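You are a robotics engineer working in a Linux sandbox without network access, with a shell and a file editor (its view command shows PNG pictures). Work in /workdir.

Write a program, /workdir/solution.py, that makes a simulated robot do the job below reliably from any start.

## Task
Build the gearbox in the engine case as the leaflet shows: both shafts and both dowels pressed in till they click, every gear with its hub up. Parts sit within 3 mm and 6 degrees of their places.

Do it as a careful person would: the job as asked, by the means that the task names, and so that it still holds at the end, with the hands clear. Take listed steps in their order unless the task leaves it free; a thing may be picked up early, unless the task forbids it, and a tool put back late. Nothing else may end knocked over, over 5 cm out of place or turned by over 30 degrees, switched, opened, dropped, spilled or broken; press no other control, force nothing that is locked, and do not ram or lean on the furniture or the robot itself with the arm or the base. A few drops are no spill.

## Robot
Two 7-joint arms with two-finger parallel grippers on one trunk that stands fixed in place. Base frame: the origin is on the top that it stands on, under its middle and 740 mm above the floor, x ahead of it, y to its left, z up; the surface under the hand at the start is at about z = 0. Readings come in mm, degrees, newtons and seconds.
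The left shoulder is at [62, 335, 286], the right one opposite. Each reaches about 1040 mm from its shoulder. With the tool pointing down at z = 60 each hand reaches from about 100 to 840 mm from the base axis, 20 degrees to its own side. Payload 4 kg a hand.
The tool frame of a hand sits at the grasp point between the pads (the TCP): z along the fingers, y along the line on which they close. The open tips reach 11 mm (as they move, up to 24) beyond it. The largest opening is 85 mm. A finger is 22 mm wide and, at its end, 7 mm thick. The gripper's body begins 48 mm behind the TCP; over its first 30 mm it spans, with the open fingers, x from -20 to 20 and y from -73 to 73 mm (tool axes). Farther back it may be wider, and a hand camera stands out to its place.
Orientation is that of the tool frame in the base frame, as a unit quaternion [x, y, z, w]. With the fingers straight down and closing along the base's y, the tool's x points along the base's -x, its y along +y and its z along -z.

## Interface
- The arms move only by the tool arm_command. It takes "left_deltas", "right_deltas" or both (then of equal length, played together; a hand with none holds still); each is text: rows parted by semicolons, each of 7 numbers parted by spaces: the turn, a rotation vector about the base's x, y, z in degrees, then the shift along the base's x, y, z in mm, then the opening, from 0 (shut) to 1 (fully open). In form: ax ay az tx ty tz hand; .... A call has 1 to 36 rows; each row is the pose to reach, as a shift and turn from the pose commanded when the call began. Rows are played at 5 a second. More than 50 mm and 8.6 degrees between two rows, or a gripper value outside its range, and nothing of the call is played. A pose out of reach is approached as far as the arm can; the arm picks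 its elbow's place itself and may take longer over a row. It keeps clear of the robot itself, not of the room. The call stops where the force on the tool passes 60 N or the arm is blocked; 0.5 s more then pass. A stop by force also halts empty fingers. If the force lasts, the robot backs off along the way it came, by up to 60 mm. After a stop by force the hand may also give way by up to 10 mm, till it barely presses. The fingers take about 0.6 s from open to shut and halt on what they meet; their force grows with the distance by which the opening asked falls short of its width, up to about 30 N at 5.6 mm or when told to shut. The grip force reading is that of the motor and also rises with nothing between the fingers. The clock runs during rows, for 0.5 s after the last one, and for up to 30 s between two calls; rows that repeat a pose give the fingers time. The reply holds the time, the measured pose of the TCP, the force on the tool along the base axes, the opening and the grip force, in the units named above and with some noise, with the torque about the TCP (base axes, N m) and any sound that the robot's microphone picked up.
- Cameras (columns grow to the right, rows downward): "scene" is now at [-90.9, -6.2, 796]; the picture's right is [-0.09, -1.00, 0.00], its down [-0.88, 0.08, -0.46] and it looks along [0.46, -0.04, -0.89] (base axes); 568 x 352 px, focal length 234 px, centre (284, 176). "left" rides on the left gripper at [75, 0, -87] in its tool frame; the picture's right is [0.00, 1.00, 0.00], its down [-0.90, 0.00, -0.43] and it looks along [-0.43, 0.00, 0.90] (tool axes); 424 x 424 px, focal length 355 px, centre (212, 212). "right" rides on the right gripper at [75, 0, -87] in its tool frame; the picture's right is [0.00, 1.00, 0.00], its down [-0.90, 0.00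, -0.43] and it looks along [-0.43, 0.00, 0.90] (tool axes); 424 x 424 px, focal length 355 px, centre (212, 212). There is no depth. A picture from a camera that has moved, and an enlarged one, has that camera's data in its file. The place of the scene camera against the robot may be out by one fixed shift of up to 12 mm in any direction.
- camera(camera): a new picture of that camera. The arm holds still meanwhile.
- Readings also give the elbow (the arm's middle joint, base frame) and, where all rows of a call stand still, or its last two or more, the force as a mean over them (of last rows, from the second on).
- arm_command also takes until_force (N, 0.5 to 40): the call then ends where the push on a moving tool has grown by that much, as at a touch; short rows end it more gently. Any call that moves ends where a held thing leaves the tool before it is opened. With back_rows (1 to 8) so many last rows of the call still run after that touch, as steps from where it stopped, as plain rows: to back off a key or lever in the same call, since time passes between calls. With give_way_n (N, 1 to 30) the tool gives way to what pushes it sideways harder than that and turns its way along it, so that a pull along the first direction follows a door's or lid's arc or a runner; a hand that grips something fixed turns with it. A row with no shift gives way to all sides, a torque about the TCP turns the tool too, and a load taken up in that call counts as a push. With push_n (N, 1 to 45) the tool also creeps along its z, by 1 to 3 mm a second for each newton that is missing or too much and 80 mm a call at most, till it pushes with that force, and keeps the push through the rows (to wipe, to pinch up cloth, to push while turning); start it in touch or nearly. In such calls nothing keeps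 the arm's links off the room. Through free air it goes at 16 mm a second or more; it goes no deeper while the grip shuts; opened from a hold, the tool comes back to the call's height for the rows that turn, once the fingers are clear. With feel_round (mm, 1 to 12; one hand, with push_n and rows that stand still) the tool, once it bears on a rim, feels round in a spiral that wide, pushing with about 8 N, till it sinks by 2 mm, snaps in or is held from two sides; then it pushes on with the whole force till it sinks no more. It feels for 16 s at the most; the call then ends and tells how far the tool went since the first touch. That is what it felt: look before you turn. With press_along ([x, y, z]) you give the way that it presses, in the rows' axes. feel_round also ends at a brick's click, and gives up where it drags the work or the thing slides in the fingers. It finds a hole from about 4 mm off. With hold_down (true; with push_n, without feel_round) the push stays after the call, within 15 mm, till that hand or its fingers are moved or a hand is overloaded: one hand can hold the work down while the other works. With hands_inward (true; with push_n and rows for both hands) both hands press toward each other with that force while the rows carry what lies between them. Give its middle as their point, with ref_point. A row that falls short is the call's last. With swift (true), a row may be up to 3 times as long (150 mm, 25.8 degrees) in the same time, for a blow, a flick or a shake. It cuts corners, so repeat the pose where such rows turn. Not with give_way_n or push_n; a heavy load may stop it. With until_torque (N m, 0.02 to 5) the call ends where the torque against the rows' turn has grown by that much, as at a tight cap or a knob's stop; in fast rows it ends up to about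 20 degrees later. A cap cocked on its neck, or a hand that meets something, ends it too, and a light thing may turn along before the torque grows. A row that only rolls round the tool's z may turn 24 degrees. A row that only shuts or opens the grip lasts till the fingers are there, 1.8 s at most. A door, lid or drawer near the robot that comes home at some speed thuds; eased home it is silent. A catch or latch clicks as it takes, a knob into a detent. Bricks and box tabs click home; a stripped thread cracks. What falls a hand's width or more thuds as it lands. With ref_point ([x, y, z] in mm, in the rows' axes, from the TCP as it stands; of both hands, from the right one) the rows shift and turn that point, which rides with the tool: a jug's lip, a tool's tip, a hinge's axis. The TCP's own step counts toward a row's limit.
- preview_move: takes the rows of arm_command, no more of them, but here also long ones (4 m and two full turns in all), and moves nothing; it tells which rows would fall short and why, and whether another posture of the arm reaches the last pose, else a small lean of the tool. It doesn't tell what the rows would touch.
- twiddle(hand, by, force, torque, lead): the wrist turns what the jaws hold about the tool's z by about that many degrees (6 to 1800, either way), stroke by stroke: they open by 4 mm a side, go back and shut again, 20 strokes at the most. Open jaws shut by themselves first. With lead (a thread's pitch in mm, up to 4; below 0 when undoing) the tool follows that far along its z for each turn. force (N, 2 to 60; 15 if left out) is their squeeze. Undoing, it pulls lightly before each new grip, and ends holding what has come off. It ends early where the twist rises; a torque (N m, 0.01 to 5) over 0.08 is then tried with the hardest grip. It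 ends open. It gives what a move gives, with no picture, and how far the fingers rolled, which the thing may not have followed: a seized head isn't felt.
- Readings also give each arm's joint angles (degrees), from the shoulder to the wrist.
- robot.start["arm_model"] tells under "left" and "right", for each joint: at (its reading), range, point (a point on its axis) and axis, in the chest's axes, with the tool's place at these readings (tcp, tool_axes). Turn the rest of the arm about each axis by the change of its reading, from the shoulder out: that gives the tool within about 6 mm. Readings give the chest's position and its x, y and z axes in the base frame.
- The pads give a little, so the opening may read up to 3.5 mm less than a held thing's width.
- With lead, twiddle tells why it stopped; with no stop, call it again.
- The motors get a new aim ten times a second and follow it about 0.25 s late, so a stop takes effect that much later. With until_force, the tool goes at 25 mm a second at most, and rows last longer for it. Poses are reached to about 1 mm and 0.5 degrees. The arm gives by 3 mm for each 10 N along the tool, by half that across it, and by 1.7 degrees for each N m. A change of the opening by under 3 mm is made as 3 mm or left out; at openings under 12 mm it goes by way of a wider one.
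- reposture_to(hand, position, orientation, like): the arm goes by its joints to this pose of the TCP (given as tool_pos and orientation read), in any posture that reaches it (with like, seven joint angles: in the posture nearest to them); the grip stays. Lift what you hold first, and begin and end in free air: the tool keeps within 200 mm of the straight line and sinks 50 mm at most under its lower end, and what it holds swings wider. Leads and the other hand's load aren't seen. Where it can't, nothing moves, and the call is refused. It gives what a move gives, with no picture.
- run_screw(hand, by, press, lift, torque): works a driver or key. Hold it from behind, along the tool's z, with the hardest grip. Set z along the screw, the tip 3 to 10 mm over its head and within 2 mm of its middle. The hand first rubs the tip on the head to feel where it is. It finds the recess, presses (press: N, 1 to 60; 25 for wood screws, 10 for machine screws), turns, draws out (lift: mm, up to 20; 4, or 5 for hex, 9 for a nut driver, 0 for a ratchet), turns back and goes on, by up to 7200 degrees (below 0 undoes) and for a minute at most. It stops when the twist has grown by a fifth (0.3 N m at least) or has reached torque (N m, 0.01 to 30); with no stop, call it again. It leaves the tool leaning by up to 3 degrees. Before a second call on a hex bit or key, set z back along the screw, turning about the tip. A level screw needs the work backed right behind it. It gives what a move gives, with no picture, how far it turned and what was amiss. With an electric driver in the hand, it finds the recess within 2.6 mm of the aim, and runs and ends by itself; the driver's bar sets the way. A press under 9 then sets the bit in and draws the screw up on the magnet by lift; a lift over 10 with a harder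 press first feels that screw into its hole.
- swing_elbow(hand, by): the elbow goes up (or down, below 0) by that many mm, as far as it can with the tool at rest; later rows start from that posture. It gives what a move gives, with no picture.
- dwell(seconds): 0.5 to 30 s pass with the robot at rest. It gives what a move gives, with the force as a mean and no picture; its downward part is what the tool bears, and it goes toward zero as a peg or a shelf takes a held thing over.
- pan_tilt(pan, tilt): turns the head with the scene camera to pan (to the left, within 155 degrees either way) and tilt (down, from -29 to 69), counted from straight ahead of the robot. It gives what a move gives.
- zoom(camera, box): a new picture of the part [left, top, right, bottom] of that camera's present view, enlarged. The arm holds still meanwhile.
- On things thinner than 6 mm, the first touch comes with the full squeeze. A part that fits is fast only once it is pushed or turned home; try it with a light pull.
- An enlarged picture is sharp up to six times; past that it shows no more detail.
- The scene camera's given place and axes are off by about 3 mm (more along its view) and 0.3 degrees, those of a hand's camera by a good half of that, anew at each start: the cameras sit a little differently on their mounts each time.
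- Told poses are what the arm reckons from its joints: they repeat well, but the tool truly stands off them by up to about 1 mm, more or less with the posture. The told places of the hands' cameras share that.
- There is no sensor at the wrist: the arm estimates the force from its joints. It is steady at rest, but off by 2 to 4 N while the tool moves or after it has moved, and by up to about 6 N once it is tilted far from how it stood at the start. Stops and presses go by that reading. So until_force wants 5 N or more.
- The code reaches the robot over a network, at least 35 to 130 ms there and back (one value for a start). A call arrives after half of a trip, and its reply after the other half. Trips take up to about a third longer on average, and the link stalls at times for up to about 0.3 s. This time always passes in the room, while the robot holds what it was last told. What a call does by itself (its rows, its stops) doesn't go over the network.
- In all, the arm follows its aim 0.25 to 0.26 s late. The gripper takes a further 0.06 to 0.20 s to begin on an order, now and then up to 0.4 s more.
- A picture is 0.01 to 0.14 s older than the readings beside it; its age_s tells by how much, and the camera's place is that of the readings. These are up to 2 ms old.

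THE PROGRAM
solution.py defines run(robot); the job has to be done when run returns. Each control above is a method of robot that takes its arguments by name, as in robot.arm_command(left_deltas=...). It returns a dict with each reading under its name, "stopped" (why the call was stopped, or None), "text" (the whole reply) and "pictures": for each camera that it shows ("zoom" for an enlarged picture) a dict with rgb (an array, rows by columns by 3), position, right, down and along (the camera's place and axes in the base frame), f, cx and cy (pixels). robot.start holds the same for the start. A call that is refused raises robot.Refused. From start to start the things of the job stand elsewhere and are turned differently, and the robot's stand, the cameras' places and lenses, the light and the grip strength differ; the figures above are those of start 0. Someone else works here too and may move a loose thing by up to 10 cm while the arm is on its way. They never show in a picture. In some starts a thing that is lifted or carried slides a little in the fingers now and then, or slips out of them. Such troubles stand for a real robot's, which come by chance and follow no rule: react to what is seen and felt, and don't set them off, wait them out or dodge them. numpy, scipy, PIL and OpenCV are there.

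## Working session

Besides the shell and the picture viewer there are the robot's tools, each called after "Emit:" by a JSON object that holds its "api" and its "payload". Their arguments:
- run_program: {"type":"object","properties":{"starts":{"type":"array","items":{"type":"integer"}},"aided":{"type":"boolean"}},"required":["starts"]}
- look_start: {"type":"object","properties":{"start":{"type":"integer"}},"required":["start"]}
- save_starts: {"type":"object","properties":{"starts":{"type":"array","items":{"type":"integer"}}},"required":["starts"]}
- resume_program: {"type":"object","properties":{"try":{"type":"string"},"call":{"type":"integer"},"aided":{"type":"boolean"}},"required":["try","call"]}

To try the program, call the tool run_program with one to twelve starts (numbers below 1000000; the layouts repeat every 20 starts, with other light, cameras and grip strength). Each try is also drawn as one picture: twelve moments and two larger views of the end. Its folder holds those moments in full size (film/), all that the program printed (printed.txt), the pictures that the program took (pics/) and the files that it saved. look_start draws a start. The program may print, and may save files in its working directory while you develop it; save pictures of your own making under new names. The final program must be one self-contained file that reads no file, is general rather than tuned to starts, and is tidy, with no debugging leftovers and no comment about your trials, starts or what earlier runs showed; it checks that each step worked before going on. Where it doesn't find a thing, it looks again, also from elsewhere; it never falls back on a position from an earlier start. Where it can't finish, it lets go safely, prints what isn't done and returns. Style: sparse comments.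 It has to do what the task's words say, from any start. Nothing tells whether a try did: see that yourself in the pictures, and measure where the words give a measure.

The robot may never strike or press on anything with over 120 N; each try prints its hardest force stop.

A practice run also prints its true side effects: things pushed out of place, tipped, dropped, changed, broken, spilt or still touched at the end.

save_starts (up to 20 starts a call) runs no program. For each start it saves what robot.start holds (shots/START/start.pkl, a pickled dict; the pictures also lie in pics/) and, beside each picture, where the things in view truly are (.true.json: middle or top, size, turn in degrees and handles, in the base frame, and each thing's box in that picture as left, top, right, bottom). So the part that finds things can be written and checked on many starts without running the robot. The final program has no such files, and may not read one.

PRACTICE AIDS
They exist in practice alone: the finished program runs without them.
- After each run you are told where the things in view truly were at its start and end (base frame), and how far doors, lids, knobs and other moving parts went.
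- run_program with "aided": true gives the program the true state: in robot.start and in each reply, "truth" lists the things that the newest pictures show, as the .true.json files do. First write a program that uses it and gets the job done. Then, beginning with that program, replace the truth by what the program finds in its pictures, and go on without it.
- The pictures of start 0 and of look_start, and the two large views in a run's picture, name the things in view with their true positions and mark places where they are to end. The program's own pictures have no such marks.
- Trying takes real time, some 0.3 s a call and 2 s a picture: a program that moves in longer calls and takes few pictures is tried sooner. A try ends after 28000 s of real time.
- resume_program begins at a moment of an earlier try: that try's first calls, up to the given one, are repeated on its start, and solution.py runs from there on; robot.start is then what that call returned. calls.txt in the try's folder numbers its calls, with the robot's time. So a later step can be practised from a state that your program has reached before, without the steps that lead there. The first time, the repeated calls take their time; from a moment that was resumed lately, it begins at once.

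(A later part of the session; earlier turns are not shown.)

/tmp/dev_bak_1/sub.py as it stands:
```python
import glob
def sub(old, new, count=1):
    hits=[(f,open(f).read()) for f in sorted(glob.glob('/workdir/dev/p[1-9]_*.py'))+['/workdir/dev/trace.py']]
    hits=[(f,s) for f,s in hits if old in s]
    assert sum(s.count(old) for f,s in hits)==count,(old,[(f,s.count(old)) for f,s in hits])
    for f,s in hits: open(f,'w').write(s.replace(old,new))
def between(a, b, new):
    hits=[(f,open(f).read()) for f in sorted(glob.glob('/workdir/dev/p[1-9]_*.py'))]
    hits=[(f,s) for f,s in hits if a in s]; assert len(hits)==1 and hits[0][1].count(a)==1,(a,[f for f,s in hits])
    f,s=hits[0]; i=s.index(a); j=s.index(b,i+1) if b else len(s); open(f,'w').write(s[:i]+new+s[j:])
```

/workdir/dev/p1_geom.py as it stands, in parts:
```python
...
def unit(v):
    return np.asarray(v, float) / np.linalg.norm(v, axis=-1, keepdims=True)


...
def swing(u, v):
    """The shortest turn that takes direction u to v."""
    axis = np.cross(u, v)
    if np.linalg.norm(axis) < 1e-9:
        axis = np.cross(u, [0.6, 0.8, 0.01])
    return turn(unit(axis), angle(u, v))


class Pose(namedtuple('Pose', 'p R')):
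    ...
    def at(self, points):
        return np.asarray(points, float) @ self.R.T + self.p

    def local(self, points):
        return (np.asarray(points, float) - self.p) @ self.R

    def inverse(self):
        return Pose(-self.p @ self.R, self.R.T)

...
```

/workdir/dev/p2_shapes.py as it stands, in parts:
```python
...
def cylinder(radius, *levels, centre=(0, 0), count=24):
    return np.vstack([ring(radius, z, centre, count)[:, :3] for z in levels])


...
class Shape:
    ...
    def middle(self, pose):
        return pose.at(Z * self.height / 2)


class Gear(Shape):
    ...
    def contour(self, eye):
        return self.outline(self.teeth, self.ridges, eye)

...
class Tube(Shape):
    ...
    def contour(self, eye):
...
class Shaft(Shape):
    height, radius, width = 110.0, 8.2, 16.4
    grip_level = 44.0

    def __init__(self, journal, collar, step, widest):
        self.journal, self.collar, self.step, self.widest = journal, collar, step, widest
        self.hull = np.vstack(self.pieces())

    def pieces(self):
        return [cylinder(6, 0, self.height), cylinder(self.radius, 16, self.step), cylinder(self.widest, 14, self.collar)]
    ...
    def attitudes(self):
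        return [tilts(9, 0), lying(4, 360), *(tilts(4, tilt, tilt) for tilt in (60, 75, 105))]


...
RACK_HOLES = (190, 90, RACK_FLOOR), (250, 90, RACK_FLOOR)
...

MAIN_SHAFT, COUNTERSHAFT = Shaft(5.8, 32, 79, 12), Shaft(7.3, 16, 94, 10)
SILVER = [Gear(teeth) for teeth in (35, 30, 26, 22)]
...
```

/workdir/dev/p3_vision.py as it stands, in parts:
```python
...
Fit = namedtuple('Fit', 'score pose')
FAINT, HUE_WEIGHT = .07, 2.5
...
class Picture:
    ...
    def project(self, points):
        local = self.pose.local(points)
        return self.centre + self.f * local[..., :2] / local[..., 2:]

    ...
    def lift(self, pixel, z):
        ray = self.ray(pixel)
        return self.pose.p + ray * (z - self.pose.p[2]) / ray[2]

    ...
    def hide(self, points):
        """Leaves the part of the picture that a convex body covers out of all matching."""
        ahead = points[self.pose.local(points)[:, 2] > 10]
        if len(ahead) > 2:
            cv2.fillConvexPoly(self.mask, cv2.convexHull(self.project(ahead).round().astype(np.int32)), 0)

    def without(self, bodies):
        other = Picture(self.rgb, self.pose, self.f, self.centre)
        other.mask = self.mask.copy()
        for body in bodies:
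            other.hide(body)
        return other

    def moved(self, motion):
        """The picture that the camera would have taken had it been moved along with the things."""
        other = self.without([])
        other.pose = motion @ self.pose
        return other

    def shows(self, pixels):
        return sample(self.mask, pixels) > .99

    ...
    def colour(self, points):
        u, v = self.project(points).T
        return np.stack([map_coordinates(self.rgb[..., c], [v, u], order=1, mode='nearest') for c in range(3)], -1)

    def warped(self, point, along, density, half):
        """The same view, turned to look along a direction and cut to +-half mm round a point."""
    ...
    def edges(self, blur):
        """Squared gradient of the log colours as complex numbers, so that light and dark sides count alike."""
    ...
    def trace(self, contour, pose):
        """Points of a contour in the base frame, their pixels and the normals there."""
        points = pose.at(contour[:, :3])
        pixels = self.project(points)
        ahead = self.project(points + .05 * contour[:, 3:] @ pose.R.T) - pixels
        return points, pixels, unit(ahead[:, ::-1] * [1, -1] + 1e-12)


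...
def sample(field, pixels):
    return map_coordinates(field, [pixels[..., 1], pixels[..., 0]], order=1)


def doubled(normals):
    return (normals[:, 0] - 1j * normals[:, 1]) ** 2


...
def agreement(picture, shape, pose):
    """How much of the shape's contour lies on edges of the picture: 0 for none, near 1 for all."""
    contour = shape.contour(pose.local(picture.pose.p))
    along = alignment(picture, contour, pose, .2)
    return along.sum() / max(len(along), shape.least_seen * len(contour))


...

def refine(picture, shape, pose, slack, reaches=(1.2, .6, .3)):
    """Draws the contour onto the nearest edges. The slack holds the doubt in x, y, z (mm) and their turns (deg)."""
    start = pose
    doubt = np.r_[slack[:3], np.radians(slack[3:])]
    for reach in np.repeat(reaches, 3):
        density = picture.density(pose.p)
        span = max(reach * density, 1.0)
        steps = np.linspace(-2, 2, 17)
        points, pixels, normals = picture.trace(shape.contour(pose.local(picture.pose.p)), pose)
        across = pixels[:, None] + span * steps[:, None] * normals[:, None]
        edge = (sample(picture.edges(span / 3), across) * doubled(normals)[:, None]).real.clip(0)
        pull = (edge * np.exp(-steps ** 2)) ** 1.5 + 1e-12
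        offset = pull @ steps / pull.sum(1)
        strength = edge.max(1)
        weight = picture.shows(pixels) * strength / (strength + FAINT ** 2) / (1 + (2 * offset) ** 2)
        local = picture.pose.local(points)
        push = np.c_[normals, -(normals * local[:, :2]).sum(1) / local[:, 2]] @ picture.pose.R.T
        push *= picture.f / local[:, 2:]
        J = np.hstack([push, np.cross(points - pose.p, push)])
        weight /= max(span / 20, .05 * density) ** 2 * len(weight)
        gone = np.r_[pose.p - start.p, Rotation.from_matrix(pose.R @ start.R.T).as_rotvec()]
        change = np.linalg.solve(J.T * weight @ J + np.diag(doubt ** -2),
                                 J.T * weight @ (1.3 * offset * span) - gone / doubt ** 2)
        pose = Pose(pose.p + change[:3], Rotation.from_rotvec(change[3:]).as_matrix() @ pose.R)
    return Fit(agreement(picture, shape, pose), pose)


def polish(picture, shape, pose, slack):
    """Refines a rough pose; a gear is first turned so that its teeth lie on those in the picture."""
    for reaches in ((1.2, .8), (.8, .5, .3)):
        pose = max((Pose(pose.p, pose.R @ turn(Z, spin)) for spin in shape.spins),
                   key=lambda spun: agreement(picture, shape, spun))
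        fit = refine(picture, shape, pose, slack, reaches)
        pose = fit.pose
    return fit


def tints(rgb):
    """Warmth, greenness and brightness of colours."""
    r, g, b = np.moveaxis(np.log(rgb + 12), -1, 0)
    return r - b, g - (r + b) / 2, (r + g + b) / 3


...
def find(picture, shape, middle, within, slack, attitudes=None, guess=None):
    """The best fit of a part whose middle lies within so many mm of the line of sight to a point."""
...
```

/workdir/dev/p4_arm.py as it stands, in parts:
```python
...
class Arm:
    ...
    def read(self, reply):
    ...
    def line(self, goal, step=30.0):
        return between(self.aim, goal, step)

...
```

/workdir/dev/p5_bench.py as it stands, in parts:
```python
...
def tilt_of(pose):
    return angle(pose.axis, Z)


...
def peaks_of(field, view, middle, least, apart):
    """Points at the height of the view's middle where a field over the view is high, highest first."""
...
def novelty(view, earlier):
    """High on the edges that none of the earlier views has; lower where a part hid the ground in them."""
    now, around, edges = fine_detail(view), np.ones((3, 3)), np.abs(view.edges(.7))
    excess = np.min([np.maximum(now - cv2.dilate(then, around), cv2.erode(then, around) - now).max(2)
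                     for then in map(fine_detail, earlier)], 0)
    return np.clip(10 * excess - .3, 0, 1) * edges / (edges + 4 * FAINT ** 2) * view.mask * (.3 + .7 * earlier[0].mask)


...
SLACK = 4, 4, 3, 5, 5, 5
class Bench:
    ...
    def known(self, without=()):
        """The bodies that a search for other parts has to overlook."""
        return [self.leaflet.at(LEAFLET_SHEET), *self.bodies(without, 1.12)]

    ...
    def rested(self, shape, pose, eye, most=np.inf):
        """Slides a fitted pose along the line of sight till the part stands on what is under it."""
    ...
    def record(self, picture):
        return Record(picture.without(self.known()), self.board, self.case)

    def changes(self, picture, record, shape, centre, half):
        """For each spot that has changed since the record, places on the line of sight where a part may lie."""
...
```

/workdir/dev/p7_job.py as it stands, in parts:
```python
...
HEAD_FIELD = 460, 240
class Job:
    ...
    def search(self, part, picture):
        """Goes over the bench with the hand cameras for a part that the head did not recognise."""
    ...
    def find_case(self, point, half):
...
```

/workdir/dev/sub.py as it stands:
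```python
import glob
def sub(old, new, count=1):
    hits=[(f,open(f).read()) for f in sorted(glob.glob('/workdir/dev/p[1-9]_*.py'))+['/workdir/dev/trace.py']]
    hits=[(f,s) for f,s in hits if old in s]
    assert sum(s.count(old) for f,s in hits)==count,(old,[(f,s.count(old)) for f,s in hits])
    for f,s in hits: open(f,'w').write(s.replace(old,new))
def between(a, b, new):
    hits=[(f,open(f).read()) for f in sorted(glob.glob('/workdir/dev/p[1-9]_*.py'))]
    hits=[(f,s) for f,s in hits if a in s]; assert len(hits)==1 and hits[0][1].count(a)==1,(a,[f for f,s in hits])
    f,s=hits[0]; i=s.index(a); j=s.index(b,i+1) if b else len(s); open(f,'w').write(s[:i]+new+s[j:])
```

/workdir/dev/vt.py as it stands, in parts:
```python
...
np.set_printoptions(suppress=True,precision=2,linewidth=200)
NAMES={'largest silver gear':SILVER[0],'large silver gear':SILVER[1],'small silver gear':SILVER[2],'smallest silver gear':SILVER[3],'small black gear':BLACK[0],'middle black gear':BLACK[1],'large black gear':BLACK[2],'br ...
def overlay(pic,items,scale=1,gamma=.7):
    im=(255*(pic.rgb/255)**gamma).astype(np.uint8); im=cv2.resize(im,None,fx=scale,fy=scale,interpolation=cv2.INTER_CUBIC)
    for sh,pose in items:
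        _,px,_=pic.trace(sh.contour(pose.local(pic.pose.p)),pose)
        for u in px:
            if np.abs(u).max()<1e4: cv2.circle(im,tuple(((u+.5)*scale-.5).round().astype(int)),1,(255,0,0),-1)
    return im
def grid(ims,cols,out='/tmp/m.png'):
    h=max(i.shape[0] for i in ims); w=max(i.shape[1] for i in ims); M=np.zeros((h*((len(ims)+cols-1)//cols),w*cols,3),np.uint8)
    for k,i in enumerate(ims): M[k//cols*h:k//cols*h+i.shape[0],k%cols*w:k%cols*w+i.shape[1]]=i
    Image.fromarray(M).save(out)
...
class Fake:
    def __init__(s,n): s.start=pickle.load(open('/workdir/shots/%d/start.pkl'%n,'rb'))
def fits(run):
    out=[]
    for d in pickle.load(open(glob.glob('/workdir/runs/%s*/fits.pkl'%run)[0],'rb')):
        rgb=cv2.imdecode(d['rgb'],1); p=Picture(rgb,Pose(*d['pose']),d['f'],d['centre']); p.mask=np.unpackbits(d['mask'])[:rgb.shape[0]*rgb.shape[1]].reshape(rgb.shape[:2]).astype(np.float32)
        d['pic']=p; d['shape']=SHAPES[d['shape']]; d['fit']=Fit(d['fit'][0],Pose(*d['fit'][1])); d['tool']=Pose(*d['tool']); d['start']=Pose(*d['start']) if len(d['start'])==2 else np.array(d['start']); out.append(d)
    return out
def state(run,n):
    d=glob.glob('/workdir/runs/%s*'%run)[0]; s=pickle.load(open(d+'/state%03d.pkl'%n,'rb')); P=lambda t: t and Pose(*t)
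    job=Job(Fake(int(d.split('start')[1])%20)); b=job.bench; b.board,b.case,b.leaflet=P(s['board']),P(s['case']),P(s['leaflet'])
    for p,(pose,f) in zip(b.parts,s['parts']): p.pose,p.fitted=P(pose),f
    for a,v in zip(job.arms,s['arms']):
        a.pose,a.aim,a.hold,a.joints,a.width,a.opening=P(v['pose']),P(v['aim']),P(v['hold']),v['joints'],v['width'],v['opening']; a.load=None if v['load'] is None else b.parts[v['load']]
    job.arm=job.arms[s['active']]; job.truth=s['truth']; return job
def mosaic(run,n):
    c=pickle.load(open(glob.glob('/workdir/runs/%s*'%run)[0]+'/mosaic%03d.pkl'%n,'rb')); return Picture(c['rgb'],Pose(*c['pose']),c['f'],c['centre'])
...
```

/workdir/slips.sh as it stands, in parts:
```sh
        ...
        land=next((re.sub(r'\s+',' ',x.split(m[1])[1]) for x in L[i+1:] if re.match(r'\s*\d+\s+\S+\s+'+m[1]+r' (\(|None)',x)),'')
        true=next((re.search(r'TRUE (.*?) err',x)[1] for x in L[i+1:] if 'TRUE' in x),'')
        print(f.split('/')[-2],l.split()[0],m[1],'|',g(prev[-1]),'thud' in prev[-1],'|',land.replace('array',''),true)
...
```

```bash
cd /workdir; cat > /tmp/f1.py <<'E'
exec(open('/workdir/dev/vt.py').read())
ims=[]
def unroll(p,pose,lab):
    eye=pose.local(p.pose.p); s=unit(np.cross(Z,eye)); zz,yy=np.meshgrid(np.arange(-6,118,.1),np.arange(-14,14,.1))
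    P=pose.at(zz[...,None]*Z+yy[...,None]*s); im=p.colour(P.reshape(-1,3)).reshape(*zz.shape,3); im=(255*(im/255)**.7).astype(np.uint8)
    for z in range(0,111,10): cv2.line(im,(60+z*10,0),(60+z*10,20),(255,0,0),1); cv2.putText(im,str(z),(62+z*10,30),0,.4,(255,0,0),1)
    for y in (-12,-10,-8,-6,6,8,10,12): cv2.line(im,(0,140+y*10),(25,140+y*10),(255,0,0),1)
    print(lab,unit(eye-55*Z)); ims.append(im)
def tp(d,c,t):
    po=d['fit'].pose; ax=unit(po.axis*[1,1,0])*np.sin(np.radians(t))+Z*np.cos(np.radians(t)); return Pose(np.array(c)-55*ax,swing(Z,ax))
F=fits('029_start77')
for n,c,t in ((139,[349.5,300.7,21.],91),(118,[419.3,132,36.],110)):
    d=max([d for d in F if d['n']==n],key=lambda d:d['fit'].score); unroll(d['pic'],tp(d,c,t),n)
F=fits('029_start71')
for d in F:
    if d['shape'] is COUNTERSHAFT and d['n']>180: print(d['n'],d['where'],d['fn'],'%.2f'%d['fit'].score,COUNTERSHAFT.middle(d['fit'].pose),d['fit'].pose.axis,[(t['centre'],t['tilt']) for t in d['truth'] if t['name']=='silver countershaft'])
grid(ims,1)
E
python3 /tmp/f1.py
```

```text
139 [-0.85 -0.49  0.18]
118 [-0.76  0.38 -0.52]
181 seen_seated polish 0.20 [ 275.25 -101.47   72.32] [0.01 0.04 1.  ] [([171.0, -71.0, 30.0], 118)]
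184 seen_seated polish 0.25 [ 275.27 -103.75   71.46] [ 0.   -0.01  1.  ] [([171.0, -71.0, 30.0], 118)]
198 examine find 0.73 [171.37 -69.58  40.82] [0.7  0.29 0.65] [([171.0, -71.0, 30.0], 118)]
201 examine find 0.70 [173.39 -70.87  37.99] [-0.92 -0.32  0.25] [([171.0, -71.0, 30.0], 118)]
209 examine find 0.63 [181.14 -67.59  36.01] [-0.92 -0.39 -0.09] [([171.0, -71.0, 30.0], 118)]
209 examine find 0.60 [167.93 -74.43  42.24] [0.91 0.37 0.15] [([171.0, -71.0, 30.0], 118)]
209 examine find 0.70 [170.54 -72.52  37.43] [0.79 0.27 0.56] [([171.0, -71.0, 30.0], 118)]
217 take polish 0.56 [172.18 -70.55  37.43] [0.78 0.28 0.55] [([171.0, -71.0, 30.0], 118)]
226 check_hold polish 0.55 [ 0.65 -0.07 23.89] [-0.77  0.   -0.64] [([281.0, -102.0, 126.0], 176)]
226 check_hold polish 0.56 [ 2.93 -0.11 25.04] [-0.77  0.   -0.64] [([281.0, -102.0, 126.0], 176)]
239 seen_seated polish 0.58 [ 272.37 -102.69   82.04] [-0. -0.  1.] [([275.0, -102.0, 74.0], 180)]
245 seen_seated polish 0.57 [ 272.33 -102.65   82.56] [-0.01 -0.01  1.  ] [([275.0, -102.0, 74.0], 180)]
```

View /tmp/m.png

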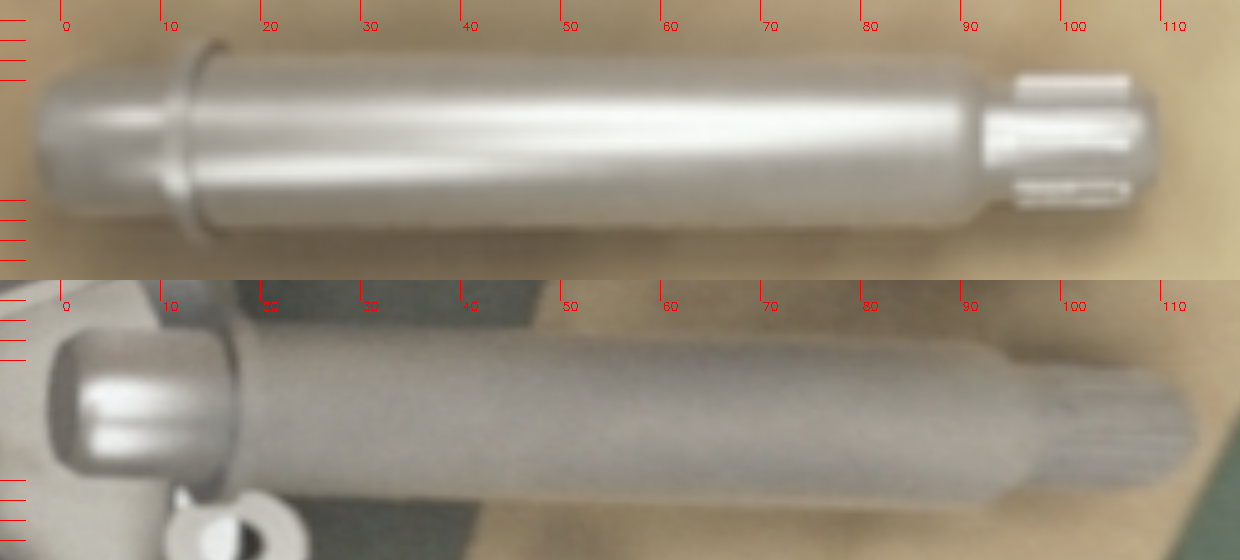

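```bash
cd /workdir; cat /tmp/d8.py; cat > /tmp/f2.py <<'E'
exec(open('/workdir/dev/vt.py').read())
ims=[]
for run,ns in (('029_start77',(112,115)),('029_start71',(198,201,209))):
    F=fits(run)
    for n in ns:
        d=max([d for d in F if d['n']==n],key=lambda d:d['fit'].score); p=d['pic']
        im=overlay(p,[(d['shape'],d['fit'].pose)]); im[p.mask<.5,2]=160; ims.append(im)
grid(ims,3)
E
python3 /tmp/f2.py
```

```text
exec(open('/workdir/dev/vt.py').read())
ims=[]
for a in sys.argv[1:]:
    run,lo,hi=a.split(':'); by={}
    for d in fits(run):
        if int(lo)<=d['n']<=int(hi) and d['shape'] is not CASE:
            by.setdefault(d['n'],[]).append(d)
    for n,ds in by.items():
        d=ds[-1] if ds[-1]['fn']=='refine' else max(ds,key=lambda d:d['fit'].score)
        sh=d['shape']; c=sh.middle(d['fit'].pose); p=d['pic']; h=max(sh.radius,sh.height/2)+14
        v=p.warped(c,unit(c-p.pose.p),140/h,h); im=overlay(v,[]); o=overlay(v,[(sh,d['fit'].pose)]); im=(im*.45+o*.55).astype(np.uint8)[:281,:281]; im[v.mask[:281,:281]<.5,2]=160
        cv2.putText(im,'%s:%d %s %.2f t%.0f'%(run[-2:],n,d['where'][:5],d['fit'].score,tilt_of(d['fit'].pose)),(3,14),0,.5,(255,255,0),1); cv2.putText(im,str(c.round()),(3,275),0,.5,(255,255,0),1); ims.append(im)
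grid(ims,min(6,len(ims)))
```

View /tmp/m.png

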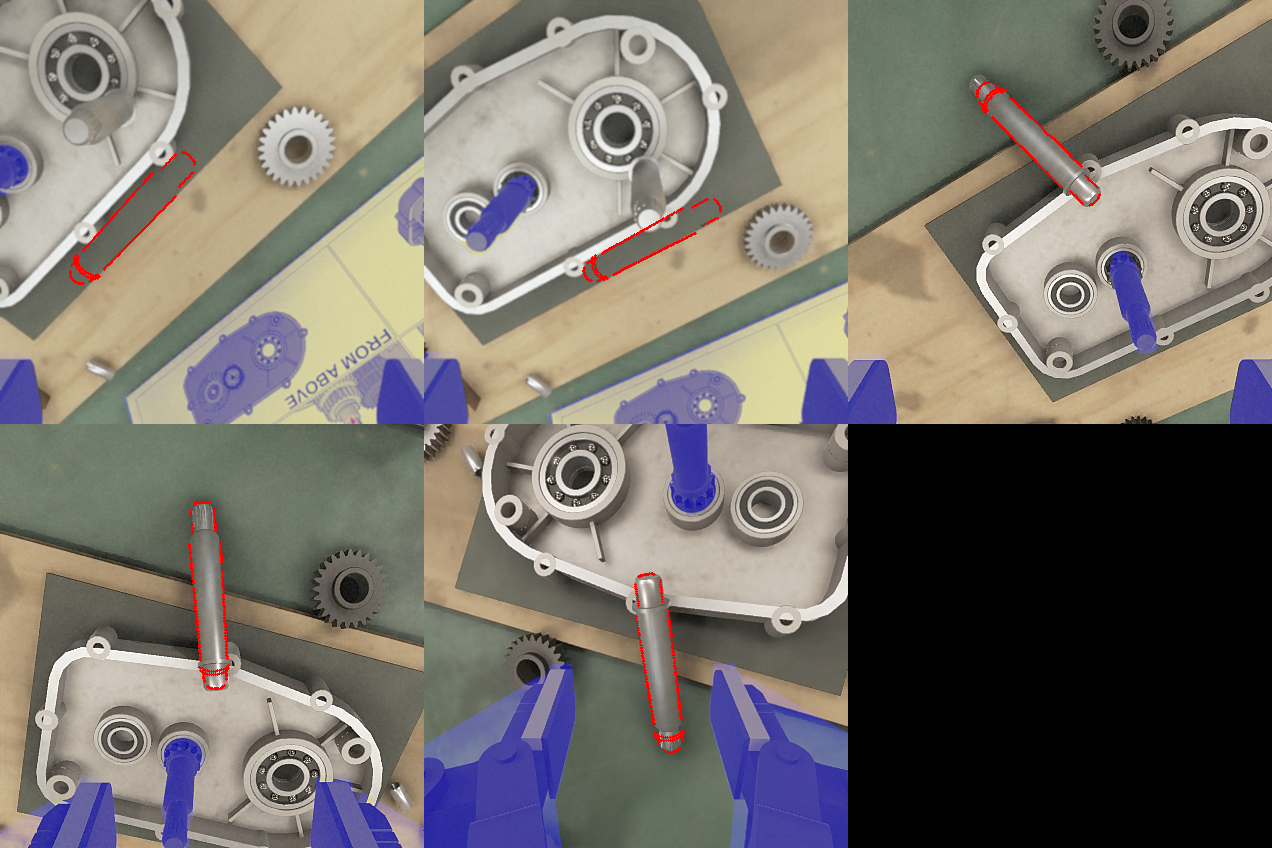

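```bash
cd /workdir; grep -l "did not click" runs/*/log.txt; python3 - <<'E'
exec(open('dev/sub.py').read())
# joint refinement over several pictures
between("def refine(picture, shape, pose, slack", "def polish(", '''def edge_pull(picture, shape, pose, reach):
    """How the nearest edges draw on a contour, as normal equations for a shift and a turn of its pose."""
    density = picture.density(pose.p)
    span = max(reach * density, 1.0)
    steps = np.linspace(-2, 2, 17)
    points, pixels, normals = picture.trace(shape.contour(pose.local(picture.pose.p)), pose)
    across = pixels[:, None] + span * steps[:, None] * normals[:, None]
    edge = (sample(picture.edges(span / 3), across) * doubled(normals)[:, None]).real.clip(0)
    pull = (edge * np.exp(-steps ** 2)) ** 1.5 + 1e-12
    offset = pull @ steps / pull.sum(1)
    strength = edge.max(1)
    weight = picture.shows(pixels) * strength / (strength + FAINT ** 2) / (1 + (2 * offset) ** 2)
    weight /= max(span / 20, .05 * density) ** 2 * len(weight)
    local = picture.pose.local(points)
    push = np.c_[normals, -(normals * local[:, :2]).sum(1) / local[:, 2]] @ picture.pose.R.T
    push *= picture.f / local[:, 2:]
    J = np.hstack([push, np.cross(points - pose.p, push)])
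    return J.T * weight @ np.c_[J, 1.3 * offset * span]


def refine(picture, shape, pose, slack, reaches=(1.2, .6, .3), others=()):
    """Draws the contour onto the nearest edges. The slack holds the doubt in x, y, z (mm) and their turns (deg)."""
    start, pictures = pose, (picture, *others)
    doubt = np.r_[slack[:3], np.radians(slack[3:])]
    for reach in np.repeat(reaches, 3):
        system = sum(edge_pull(view, shape, pose, reach) for view in pictures)
        gone = np.r_[pose.p - start.p, Rotation.from_matrix(pose.R @ start.R.T).as_rotvec()]
        change = np.linalg.solve(system[:, :6] + np.diag(doubt ** -2), system[:, 6] - gone / doubt ** 2)
        pose = Pose(pose.p + change[:3], Rotation.from_rotvec(change[3:]).as_matrix() @ pose.R)
    return Fit(np.mean([agreement(view, shape, pose) for view in pictures]), pose)


''')
sub('''def tints(rgb):''', '''def triangulate(shape, pictures, poses):
    """The best fit of a shaft to two pictures, from the places of its ends in each."""
    ends = [pose.at([[0, 0, 0], [0, 0, shape.height]]) for pose in poses]
    ends[1] = ends[1][::1 if poses[0].axis @ poses[1].axis > 0 else -1]
    eyes = np.array([picture.pose.p for picture in pictures])
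    crossings = []
    for seen in zip(*ends):
        rays = unit(np.array(seen) - eyes)
        across = np.eye(3) - rays[:, :, None] * rays[:, None]
        crossings.append(np.linalg.solve(across.sum(0), np.einsum('nij,nj->i', across, eyes)))
    middle, axis = np.mean(crossings, 0), unit(crossings[1] - crossings[0])
    guesses = [*poses, *(Pose(middle - way * shape.height / 2, swing(Z, way)) for way in (axis, -axis))]
    return max((refine(pictures[0], shape, guess, [4] * 6, (1.5, 1, .6, .3), pictures[1:]) for guess in guesses), key=score_of)


def tints(rgb):''')
sub('''    def __init__(self, journal, collar, step, widest):
        self.journal, self.collar, self.step, self.widest = journal, collar, step, widest
''','''    def __init__(self, radius, journal, collar, step, widest):
        self.radius, self.journal, self.collar, self.step, self.widest = radius, journal, collar, step, widest
''')
sub("height, radius, width = 110.0, 8.2, 16.4","height, width = 110.0, 16.4")
sub("Shaft(5.8, 32, 79, 12), Shaft(7.3, 16, 94, 10)","Shaft(8.2, 5.8, 32, 79, 12), Shaft(8.4, 7.4, 16, 94, 10)")
sub("for tilt in (60, 75, 105))]","for tilt in (30, 45, 60, 75, 105, 120))]")
E
cat > /tmp/f3.py <<'E'
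exec(open('/workdir/dev/vt.py').read())
ims=[]
F=fits('029_start77'); S=COUNTERSHAFT
for n in (112,115):
    d=[d for d in F if d['n']==n][0]; p=d['pic']
    f=polish(p,S,Pose(np.array([353,116,33.]),np.eye(3)),[2,2,1,1,1,1]); print(n,f.score,f.pose.p,tilt_of(f.pose))
    v=p.warped(S.middle(f.pose),unit(S.middle(f.pose)-p.pose.p),4,45); ims+=[overlay(v,[]),overlay(v,[(S,f.pose)])]
m=mosaic('029_start77',107); f=polish(m,S,Pose(np.array([353,116,33.]),np.eye(3)),[3,3,1,1,1,1]); print('head',f.score,f.pose.p); v=m.warped(S.middle(f.pose),unit(S.middle(f.pose)-m.pose.p),4,45); ims+=[overlay(v,[]),overlay(v,[(S,f.pose)])]
grid(ims,4)
F=fits('029_start71')
D={n:[d for d in F if d['n']==n] for n in (198,201,209)}
for n,ds in D.items():
    t0=time.time(); f=max((find(ds[0]['pic'],S,d['start'],50,SLACK) for d in ds),key=score_of); print(n,'%.2f'%f.score,S.middle(f.pose),tilt_of(f.pose),time.time()-t0); D[n]=ds[0]['pic'],f.pose
for a,b in ((198,201),(198,209),(201,209)):
    f=triangulate(S,[D[a][0],D[b][0]],[D[a][1],D[b][1]]); print(a,b,f.score,S.middle(f.pose),tilt_of(f.pose),'base',np.linalg.norm(D[a][0].pose.p-D[b][0].pose.p))
    fl=Pose(f.pose.at(110*Z),swing(Z,-f.pose.axis)); print('  flipped',refine(D[a][0],S,fl,[4]*6,(1.5,1,.6,.3),[D[b][0]]).score)
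E
python3 /tmp/f3.py
```

```text
runs/022_start19/log.txt
runs/024_start48/log.txt
runs/029_start71/log.txt
112 0.6037735507406761 [351.91 116.57  34.27] 0.5835571259192585
115 0.7288368723336767 [353.41 115.46  33.06] 0.22009306473313106
head 0.6691176517182374 [353.06 115.13  33.17]
198 0.72 [169.16 -72.38  25.25] 119.22619088587854 3.4964652061462402
201 0.81 [169.79 -72.2   32.9 ] 119.8904534249356 4.445758104324341
209 0.84 [170.46 -71.65  31.51] 119.07602696772192 12.448033809661865
198 201 0.8205634405236952 [170.69 -71.81  27.78] 117.62574466830378 base 56.064770648775685
  flipped 0.6601339556153284
198 209 0.8380142464276411 [170.35 -71.43  30.02] 118.17139564934189 base 132.9118749436308
  flipped 0.6692246863400476
201 209 0.8063686903500933 [170.19 -71.98  32.19] 119.02821199561254 base 126.24026416240297
  flipped 0.67373144870396
```

View /tmp/m.png

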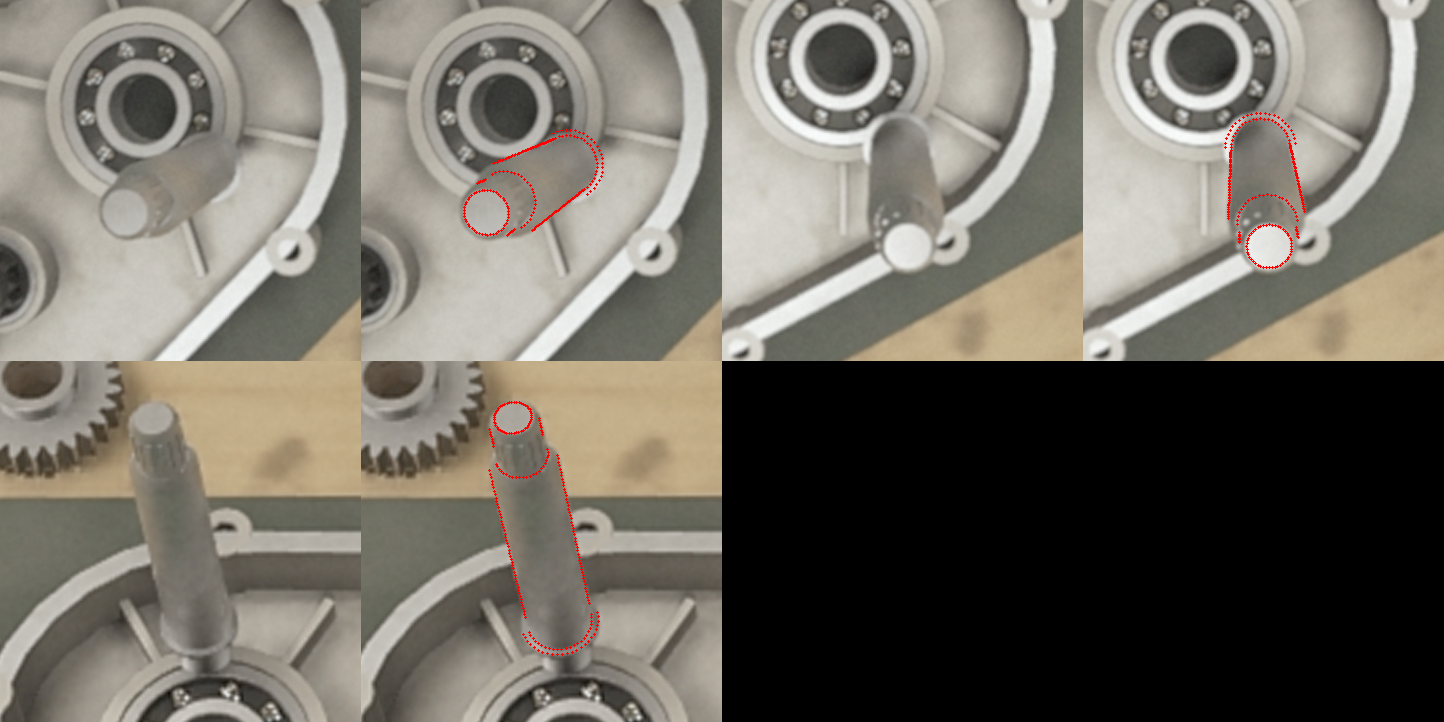

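```bash
cd /workdir; cat > /tmp/f4.py <<'E'
exec(open('/workdir/dev/vt.py').read())
import re,os
from multiprocessing import Pool
cv2.setNumThreads(1)
def one(a):
    run,n,name=a; d='runs/'+run; ms=sorted(int(f[-7:-4]) for f in glob.glob(d+'/mosaic*'))
    nxt=[m for m in ms if m>n]; st=[int(f[-7:-4]) for f in sorted(glob.glob(d+'/state*'))]
    if not nxt: return
    job=state(run,min(st,key=lambda s:abs(s-n))); b=job.bench; part=[p for p in b.parts if p.name==name][0]; part.pose=None; part.fitted=False
    for p in b.parts[b.parts.index(part):]: p.fitted=False
    first,pic=mosaic(run,ms[0]),mosaic(run,nxt[0])
    L=open(d+'/log.txt').read(); err=np.array(re.search(r'scene \[(.*?)\]',L)[1].split(),float)
    first.pose=pic.pose
    rec=b.record(first); b.case=b.find_case(pic).pose
    sh=part.shape; cl=b.changes(pic,rec,sh,b.board.p,HEAD_FIELD)
    tr=re.search(r'TRUE (.*?) err','\n'.join(l for l in L.split('\n') if l[:3].strip().isdigit() and int(l[:3])>nxt[0]))
    out='%s %d %s true %s clues %d'%(run,n,name,tr and tr[1],len(cl)); ims=[]
    view=pic.without(b.known())
    for places in cl[:2]:
        t0=time.time(); f=find(view,sh,places[2],50,SLACK); po=b.rested(sh,f.pose,pic.pose.p)
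        out+='\n    %.2f %s t%.0f %.1fs'%(f.score,sh.middle(po),tilt_of(po),time.time()-t0)
        v=pic.warped(places[2],unit(places[2]-pic.pose.p),1.1,95); im=overlay(v,[(sh,f.pose)]); im=(im*.6+.4*overlay(v,[])).astype(np.uint8); cv2.putText(im,'%s %d %.2f'%(run[:3]+run[-2:],n,f.score),(2,12),0,.4,(255,255,0),1); ims.append(im)
    return out,ims[:1]
J=[]
for f in sorted(glob.glob('runs/02[3-9]*/log.txt')):
    for m in re.finditer(r'^\s*(\d+).*TROUBLE the (.*shaft) slipped',open(f).read(),re.M): J.append((f.split('/')[1],int(m[1]),m[2]))
ims=[]
for r in Pool(4).map(one,J):
    if r: print(r[0]); ims+=r[1]
grid(ims,7)
E
nproc; python3 /tmp/f4.py
```

```text
2
026_start67 54 silver countershaft true None clues 4
    0.49 [ 352.89 -284.65   72.77] t90 8.0s
    0.88 [ 343.85 -228.42   67.09] t1 8.3s
027_start70 48 black main shaft true [470.0, -10.0, 36.0] t89 clues 4
    0.72 [453.89  -6.43  58.26] t88 7.7s
    0.63 [ 396.   -101.96   83.18] t75 7.0s
027_start71 39 black main shaft true [352.0, -36.0, 39.0] t114 clues 4
    0.60 [ 348.1  -241.99   85.47] t78 8.2s
    0.77 [334.06 -35.47  68.54] t116 8.3s
027_start72 49 black main shaft true [244.0, -410.0, 17.0] t102 clues 4
    0.60 [ 394.73 -241.03   84.72] t79 7.9s
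    0.71 [ 219.82 -376.29   71.17] t42 7.8s
027_start73 37 black main shaft true [301.0, -34.0, 37.0] t78 clues 4
    0.93 [291.65 -58.44  93.58] t29 8.0s
    0.91 [304.6  -60.62  69.75] t30 8.3s
027_start74 40 black main shaft true None clues 3
    0.59 [ 394.05 -241.27   84.66] t79 8.5s
    0.60 [ 396.05 -244.03   63.12] t121 6.9s
027_start75 42 black main shaft true [216.0, 176.0, 20.0] t95 clues 4
    0.64 [198.81 166.21  61.59] t106 8.1s
    0.60 [ 396.93 -149.39   83.89] t77 7.8s
028_start70 48 black main shaft true [437.0, -61.0, 85.0] t0 clues 4
    0.71 [436.18 -59.7   85.19] t2 7.7s
    0.69 [435.55 -59.61  85.25] t3 7.2s
028_start70 119 silver countershaft true [233.0, -272.0, 15.0] t100 clues 4
    0.53 [ 389.65 -101.72   75.56] t75 8.3s
    0.81 [ 218.59 -258.85   51.08] t106 8.3s
028_start71 90 black main shaft true [423.0, -36.0, 21.0] t93 clues 4
    0.77 [371.4  -33.28  77.87] t115 8.2s
    0.59 [ 348.   -242.67   84.65] t78 7.8s
028_start72 38 black main shaft true [440.0, -229.0, 71.0] t0 clues 0
028_start72 65 black main shaft true [247.0, -410.0, 17.0] t102 clues 4
    0.60 [ 395.26 -240.86   84.38] t79 7.9s
    0.67 [ 222.87 -382.84   67.72] t105 8.5s
028_start72 121 silver countershaft true [255.0, 149.0, 21.0] t91 clues 4
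    0.68 [226.94 131.13  69.82] t44 8.2s
    0.66 [243.95 142.59  46.94] t97 8.3s
028_start73 37 black main shaft true [301.0, -39.0, 37.0] t78 clues 4
    0.94 [291.61 -58.27  93.92] t29 8.5s
    0.56 [ 393.2  -234.69   86.73] t76 7.5s
028_start73 101 silver countershaft true [304.0, 103.0, 36.0] t111 clues 4
    0.49 [ 390.75 -239.27   73.57] t55 8.1s
    0.62 [289.96  99.37  64.8 ] t61 8.5s
028_start75 42 black main shaft true [212.0, 170.0, 17.0] t80 clues 4
    0.69 [200.83 162.62  45.45] t92 8.4s
    0.72 [204.52 140.68  63.06] t63 8.1s
028_start75 138 silver countershaft true [316.0, -186.0, 21.0] t91 clues 4
    0.78 [ 296.31 -178.33   60.6 ] t74 8.1s
    0.52 [ 393.45 -150.14   72.14] t77 7.6s
029_start70 48 black main shaft true [437.0, -61.0, 85.0] t0 clues 4
    0.77 [434.97 -59.72  85.26] t3 7.2s
    0.76 [435.15 -59.73  85.24] t3 7.0s
029_start70 95 silver countershaft true [238.0, -211.0, 67.0] t0 clues 4
    0.53 [ 389.31 -101.62   76.2 ] t74 7.0s
    0.54 [ 387.13 -101.23   79.42] t74 7.1s
029_start71 92 black main shaft true [373.0, -46.0, 36.0] t111 clues 4
    0.59 [ 348.12 -242.56   84.44] t78 7.7s
    0.60 [323.24 -10.56  67.78] t79 7.6s
029_start71 179 silver countershaft true [171.0, -71.0, 30.0] t118 clues 4
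    0.52 [ 342.7  -233.41   76.76] t69 7.8s
    0.50 [ 336.89 -246.63   86.45] t103 7.6s
029_start76 36 black main shaft true [333.0, 151.0, 74.0] t0 clues 4
    0.73 [326.93 149.35  83.91] t0 7.7s
    0.58 [ 396.49 -147.8    85.73] t77 6.7s
029_start76 86 silver countershaft true None clues 4
    0.50 [ 393.4 -148.6   72.8] t77 6.8s
    0.51 [ 388.4  -144.84   80.32] t120 6.7s
029_start77 39 black main shaft true [300.0, -32.0, 74.0] t0 clues 4
    0.62 [ 397.05 -148.13   80.62] t123 7.1s
    0.73 [299.02 -32.79  74.06] t1 7.6s
029_start77 94 silver countershaft true [353.0, 116.0, 88.0] t0 clues 4
    0.52 [ 391.34 -150.15   72.62] t76 7.1s
    0.52 [ 385.93 -148.6    80.87] t75 7.0s
029_start78 37 black main shaft true [292.0, 215.0, 67.0] t0 clues 4
    0.88 [292.67 215.26  67.06] t1 6.3s
    0.59 [ 349.05 -241.4    84.92] t78 6.5s
029_start78 87 silver countershaft true [280.0, -156.0, 69.0] t33 clues 4
    0.47 [ 370.23 -232.95   86.82] t72 6.0s
    0.50 [ 337.29 -244.48   87.3 ] t91 5.9s
029_start79 38 black main shaft true [189.0, 79.0, 23.0] t83 clues 4
    0.66 [159.63  11.9   59.43] t59 4.2s
    0.60 [ 347.75 -242.59   84.6 ] t78 3.8s
029_start79 91 silver countershaft true [220.0, 89.0, 36.0] t111 clues 4
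    0.47 [ 368.5  -233.95   87.39] t71 6.1s
    0.59 [161.06  70.1   54.43] t74 6.7s
```

View /tmp/m.png

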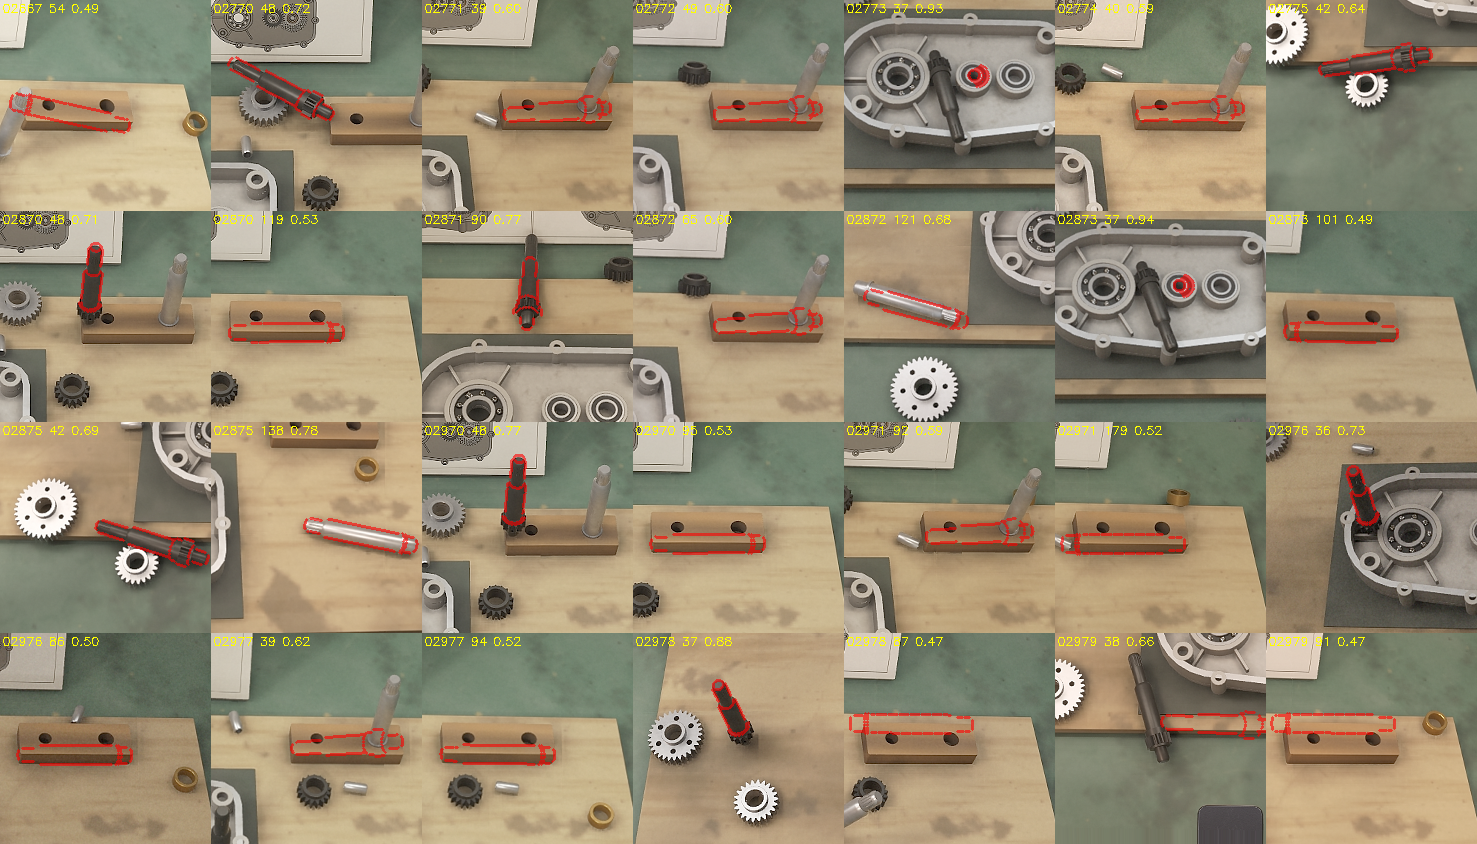

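```bash
cd /workdir; cat > /tmp/f5.py <<'E'
exec(open('/workdir/dev/vt.py').read())
import re,os
def one(a):
    run,n,name=a; d='runs/'+run; ms=sorted(int(f[-7:-4]) for f in glob.glob(d+'/mosaic*'))
    nxt=[m for m in ms if m>n]; st=[int(f[-7:-4]) for f in sorted(glob.glob(d+'/state*'))]
    if not nxt: return
    job=state(run,min(st,key=lambda s:abs(s-n))); b=job.bench; part=[p for p in b.parts if p.name==name][0]; part.pose=None; part.fitted=False
    for p in b.parts[b.parts.index(part):]: p.fitted=False
    first,pic=mosaic(run,ms[0]),mosaic(run,nxt[0])
    L=open(d+'/log.txt').read()
    first.pose=pic.pose
    fit=[p.fitted for p in b.parts]
    for p in b.parts: p.fitted=False
    case=b.case; b.case=b.find_case(first).pose; rec=b.record(first); 
    for h in RACK_HOLES: rec.picture.hide(b.board.at(h)+cylinder(12,0,110))
    for p,f in zip(b.parts,fit): p.fitted=f
    b.case=b.find_case(pic).pose
    tr=re.search(r'TRUE (.*?) t(\d+) err','\n'.join(l for l in L.split('\n') if l[:3].strip().isdigit() and int(l[:3])>nxt[0]))
    if not tr: return
    c=np.array(eval(tr[1])); middle=np.r_[b.board.p[:2],24]
    earlier=[rec.picture.moved(now@then.inverse()) for now,then in ((b.board,rec.board),(b.case,rec.case))]
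    view,*earlier=(p.warped(middle,-Z,1.3,HEAD_FIELD) for p in (pic.without(b.known()),*earlier)); nov=novelty(view,earlier)
    out='%s %3d %s t%3s'%(run,n,name[:5],tr[2])
    for sg in (7.5,14,20,28):
        f=cv2.GaussianBlur(nov,(0,0),sg)*sg; top=f.max(); sp=peaks_of(f,view,middle,.5,max(3*sg,20))[:4]
        e=[np.linalg.norm(view.lift(view.project(s),c[2])-c) for s in sp]
        out+=' | %.1f %-16s'%(top,' '.join('%3.0f'%v for v in e))
    print(out)
    u=view.project(c).round().astype(int); im=np.pad(nov,100)[u[1]:u[1]+200,u[0]:u[0]+200]; ims.append(np.repeat((im*255).astype(np.uint8)[...,None],3,2))
ims=[]
for f in sorted(glob.glob('runs/02[3-9]*/log.txt')):
    for m in re.finditer(r'^\s*(\d+).*TROUBLE the (.*shaft) slipped',open(f).read(),re.M): one((f.split('/')[1],int(m[1]),m[2]))
grid(ims,7)
E
python3 /tmp/f5.py
```

```text
027_start70  48 black t 89 | 5.4  36  40  14  58  | 7.3  35  39  16  76  | 7.2  35  38  90      | 6.5  34  48         
027_start71  39 black t114 | 3.3  39  38  21  18  | 4.6  30  27 194  28  | 4.8  26  33 195      | 4.8  18 197  64     
027_start72  49 black t102 | 3.4  47  26  25  44  | 4.5  37  28  34 273  | 4.7  33  29 276 139  | 4.6  27  59 276 141 
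027_start73  37 black t 78 | 4.0  11  41  34  22  | 5.5   8  34  49 238  | 6.1   3  57  62 243  | 6.4   7 245  76     
027_start75  42 black t 95 | 3.9  45  46  43  25  | 5.0  37  43  43 387  | 5.1  35  45  48 390  | 4.9  32  52 391  79 
028_start70  48 black t  0 | 3.4  36  19  16  36  | 4.1  31  10  31      | 4.1  27  29          | 3.9  23             
028_start70 119 silve t100 | 3.9  30  47  41  10  | 5.6  34  13  50 254  | 5.9  30  32 294 256  | 5.7  26  60 293 394 
028_start71  90 black t 93 | 4.5  44  24  31 106  | 6.4  37   6 105 199  | 6.4  34  26 105 199  | 5.8  32 104 200 551 
028_start72  38 black t  0 | 0.2                  | 0.2                  | 0.1                  | 0.1                 
028_start72  65 black t102 | 3.4  36  28  44  55  | 4.5  37  30  32 271  | 4.6  34  28 274 141  | 4.5  27  58 274 143 
028_start72 121 silve t 91 | 4.4  43  17  48   6  | 5.9  21  34  62 481  | 6.5  20  41 431 483  | 6.7   9  75 434 253 
028_start73  37 black t 78 | 3.9  12  34  27  45  | 5.3  27  14  55 233  | 6.1  18  41 238      | 6.4  10 240  72     
028_start73 101 silve t111 | 3.9  43  22  45   5  | 4.8  24  40  59 412  | 5.1  25  35 360 414  | 5.2  21  62 364     
028_start75  42 black t 80 | 4.1  48  41  34  23  | 5.4  33  46  39 386  | 5.7  32  45  48 390  | 5.6  29  55 391  77 
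028_start75 138 silve t 91 | 4.4  43   5  25  47  | 5.6   1  41  42 389  | 6.4   4  57 387  64  | 6.8   3 386 148 682 
029_start70  48 black t  0 | 3.6  34  17  17  35  | 4.3  30  13  30      | 4.2  27  28          | 4.0  23             
029_start70  95 silve t  0 | 3.1  25  28   6 193  | 3.3  22  17 193 225  | 3.2  19  38 228 193  | 2.9  13 226 318     
029_start71  92 black t111 | 3.2  15  34  38   8  | 4.1  14  27 183 510  | 4.2  13  46 184 513  | 4.2   8 185 529     
029_start71 179 silve t118 | 3.6  27  50  15  46  | 5.0  29  14  55 351  | 5.2  28  31 349 275  | 5.2  21  62 335 266 
029_start76  36 black t  0 | 4.2  28  25   7  14  | 5.4  24  21 285  53  | 5.5  22  34 287 336  | 5.3  15 288  63 336 
029_start77  39 black t  0 | 3.6  15  26   9  16  | 4.9  17  22 144      | 5.6   7 149  50      | 5.6   5 150         
029_start77  94 silve t  0 | 2.5  31  31  12 294  | 2.8  26  29 295 242  | 2.7  23  32 244 298  | 2.5  16 248  61  87 
029_start78  37 black t  0 | 4.1  25  29  10  17  | 5.5  19  20 440      | 5.9  12  44 442      | 5.9   3 444         
029_start78  87 silve t 33 | 3.4  45  19   5  27  | 3.8  41  11 146 108  | 3.6  38  19 112 149  | 3.4  30 114  50 364 
029_start79  38 black t 83 | 4.4  34  36  10  13  | 5.8  32  34 375  25  | 5.9  29  31 379      | 5.6  23  61 381     
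029_start79  91 silve t111 | 3.9  45  23   3  45  | 4.9  18  44  58 412  | 5.1  19  41 364 415  | 4.9  17  66 368 100 
```

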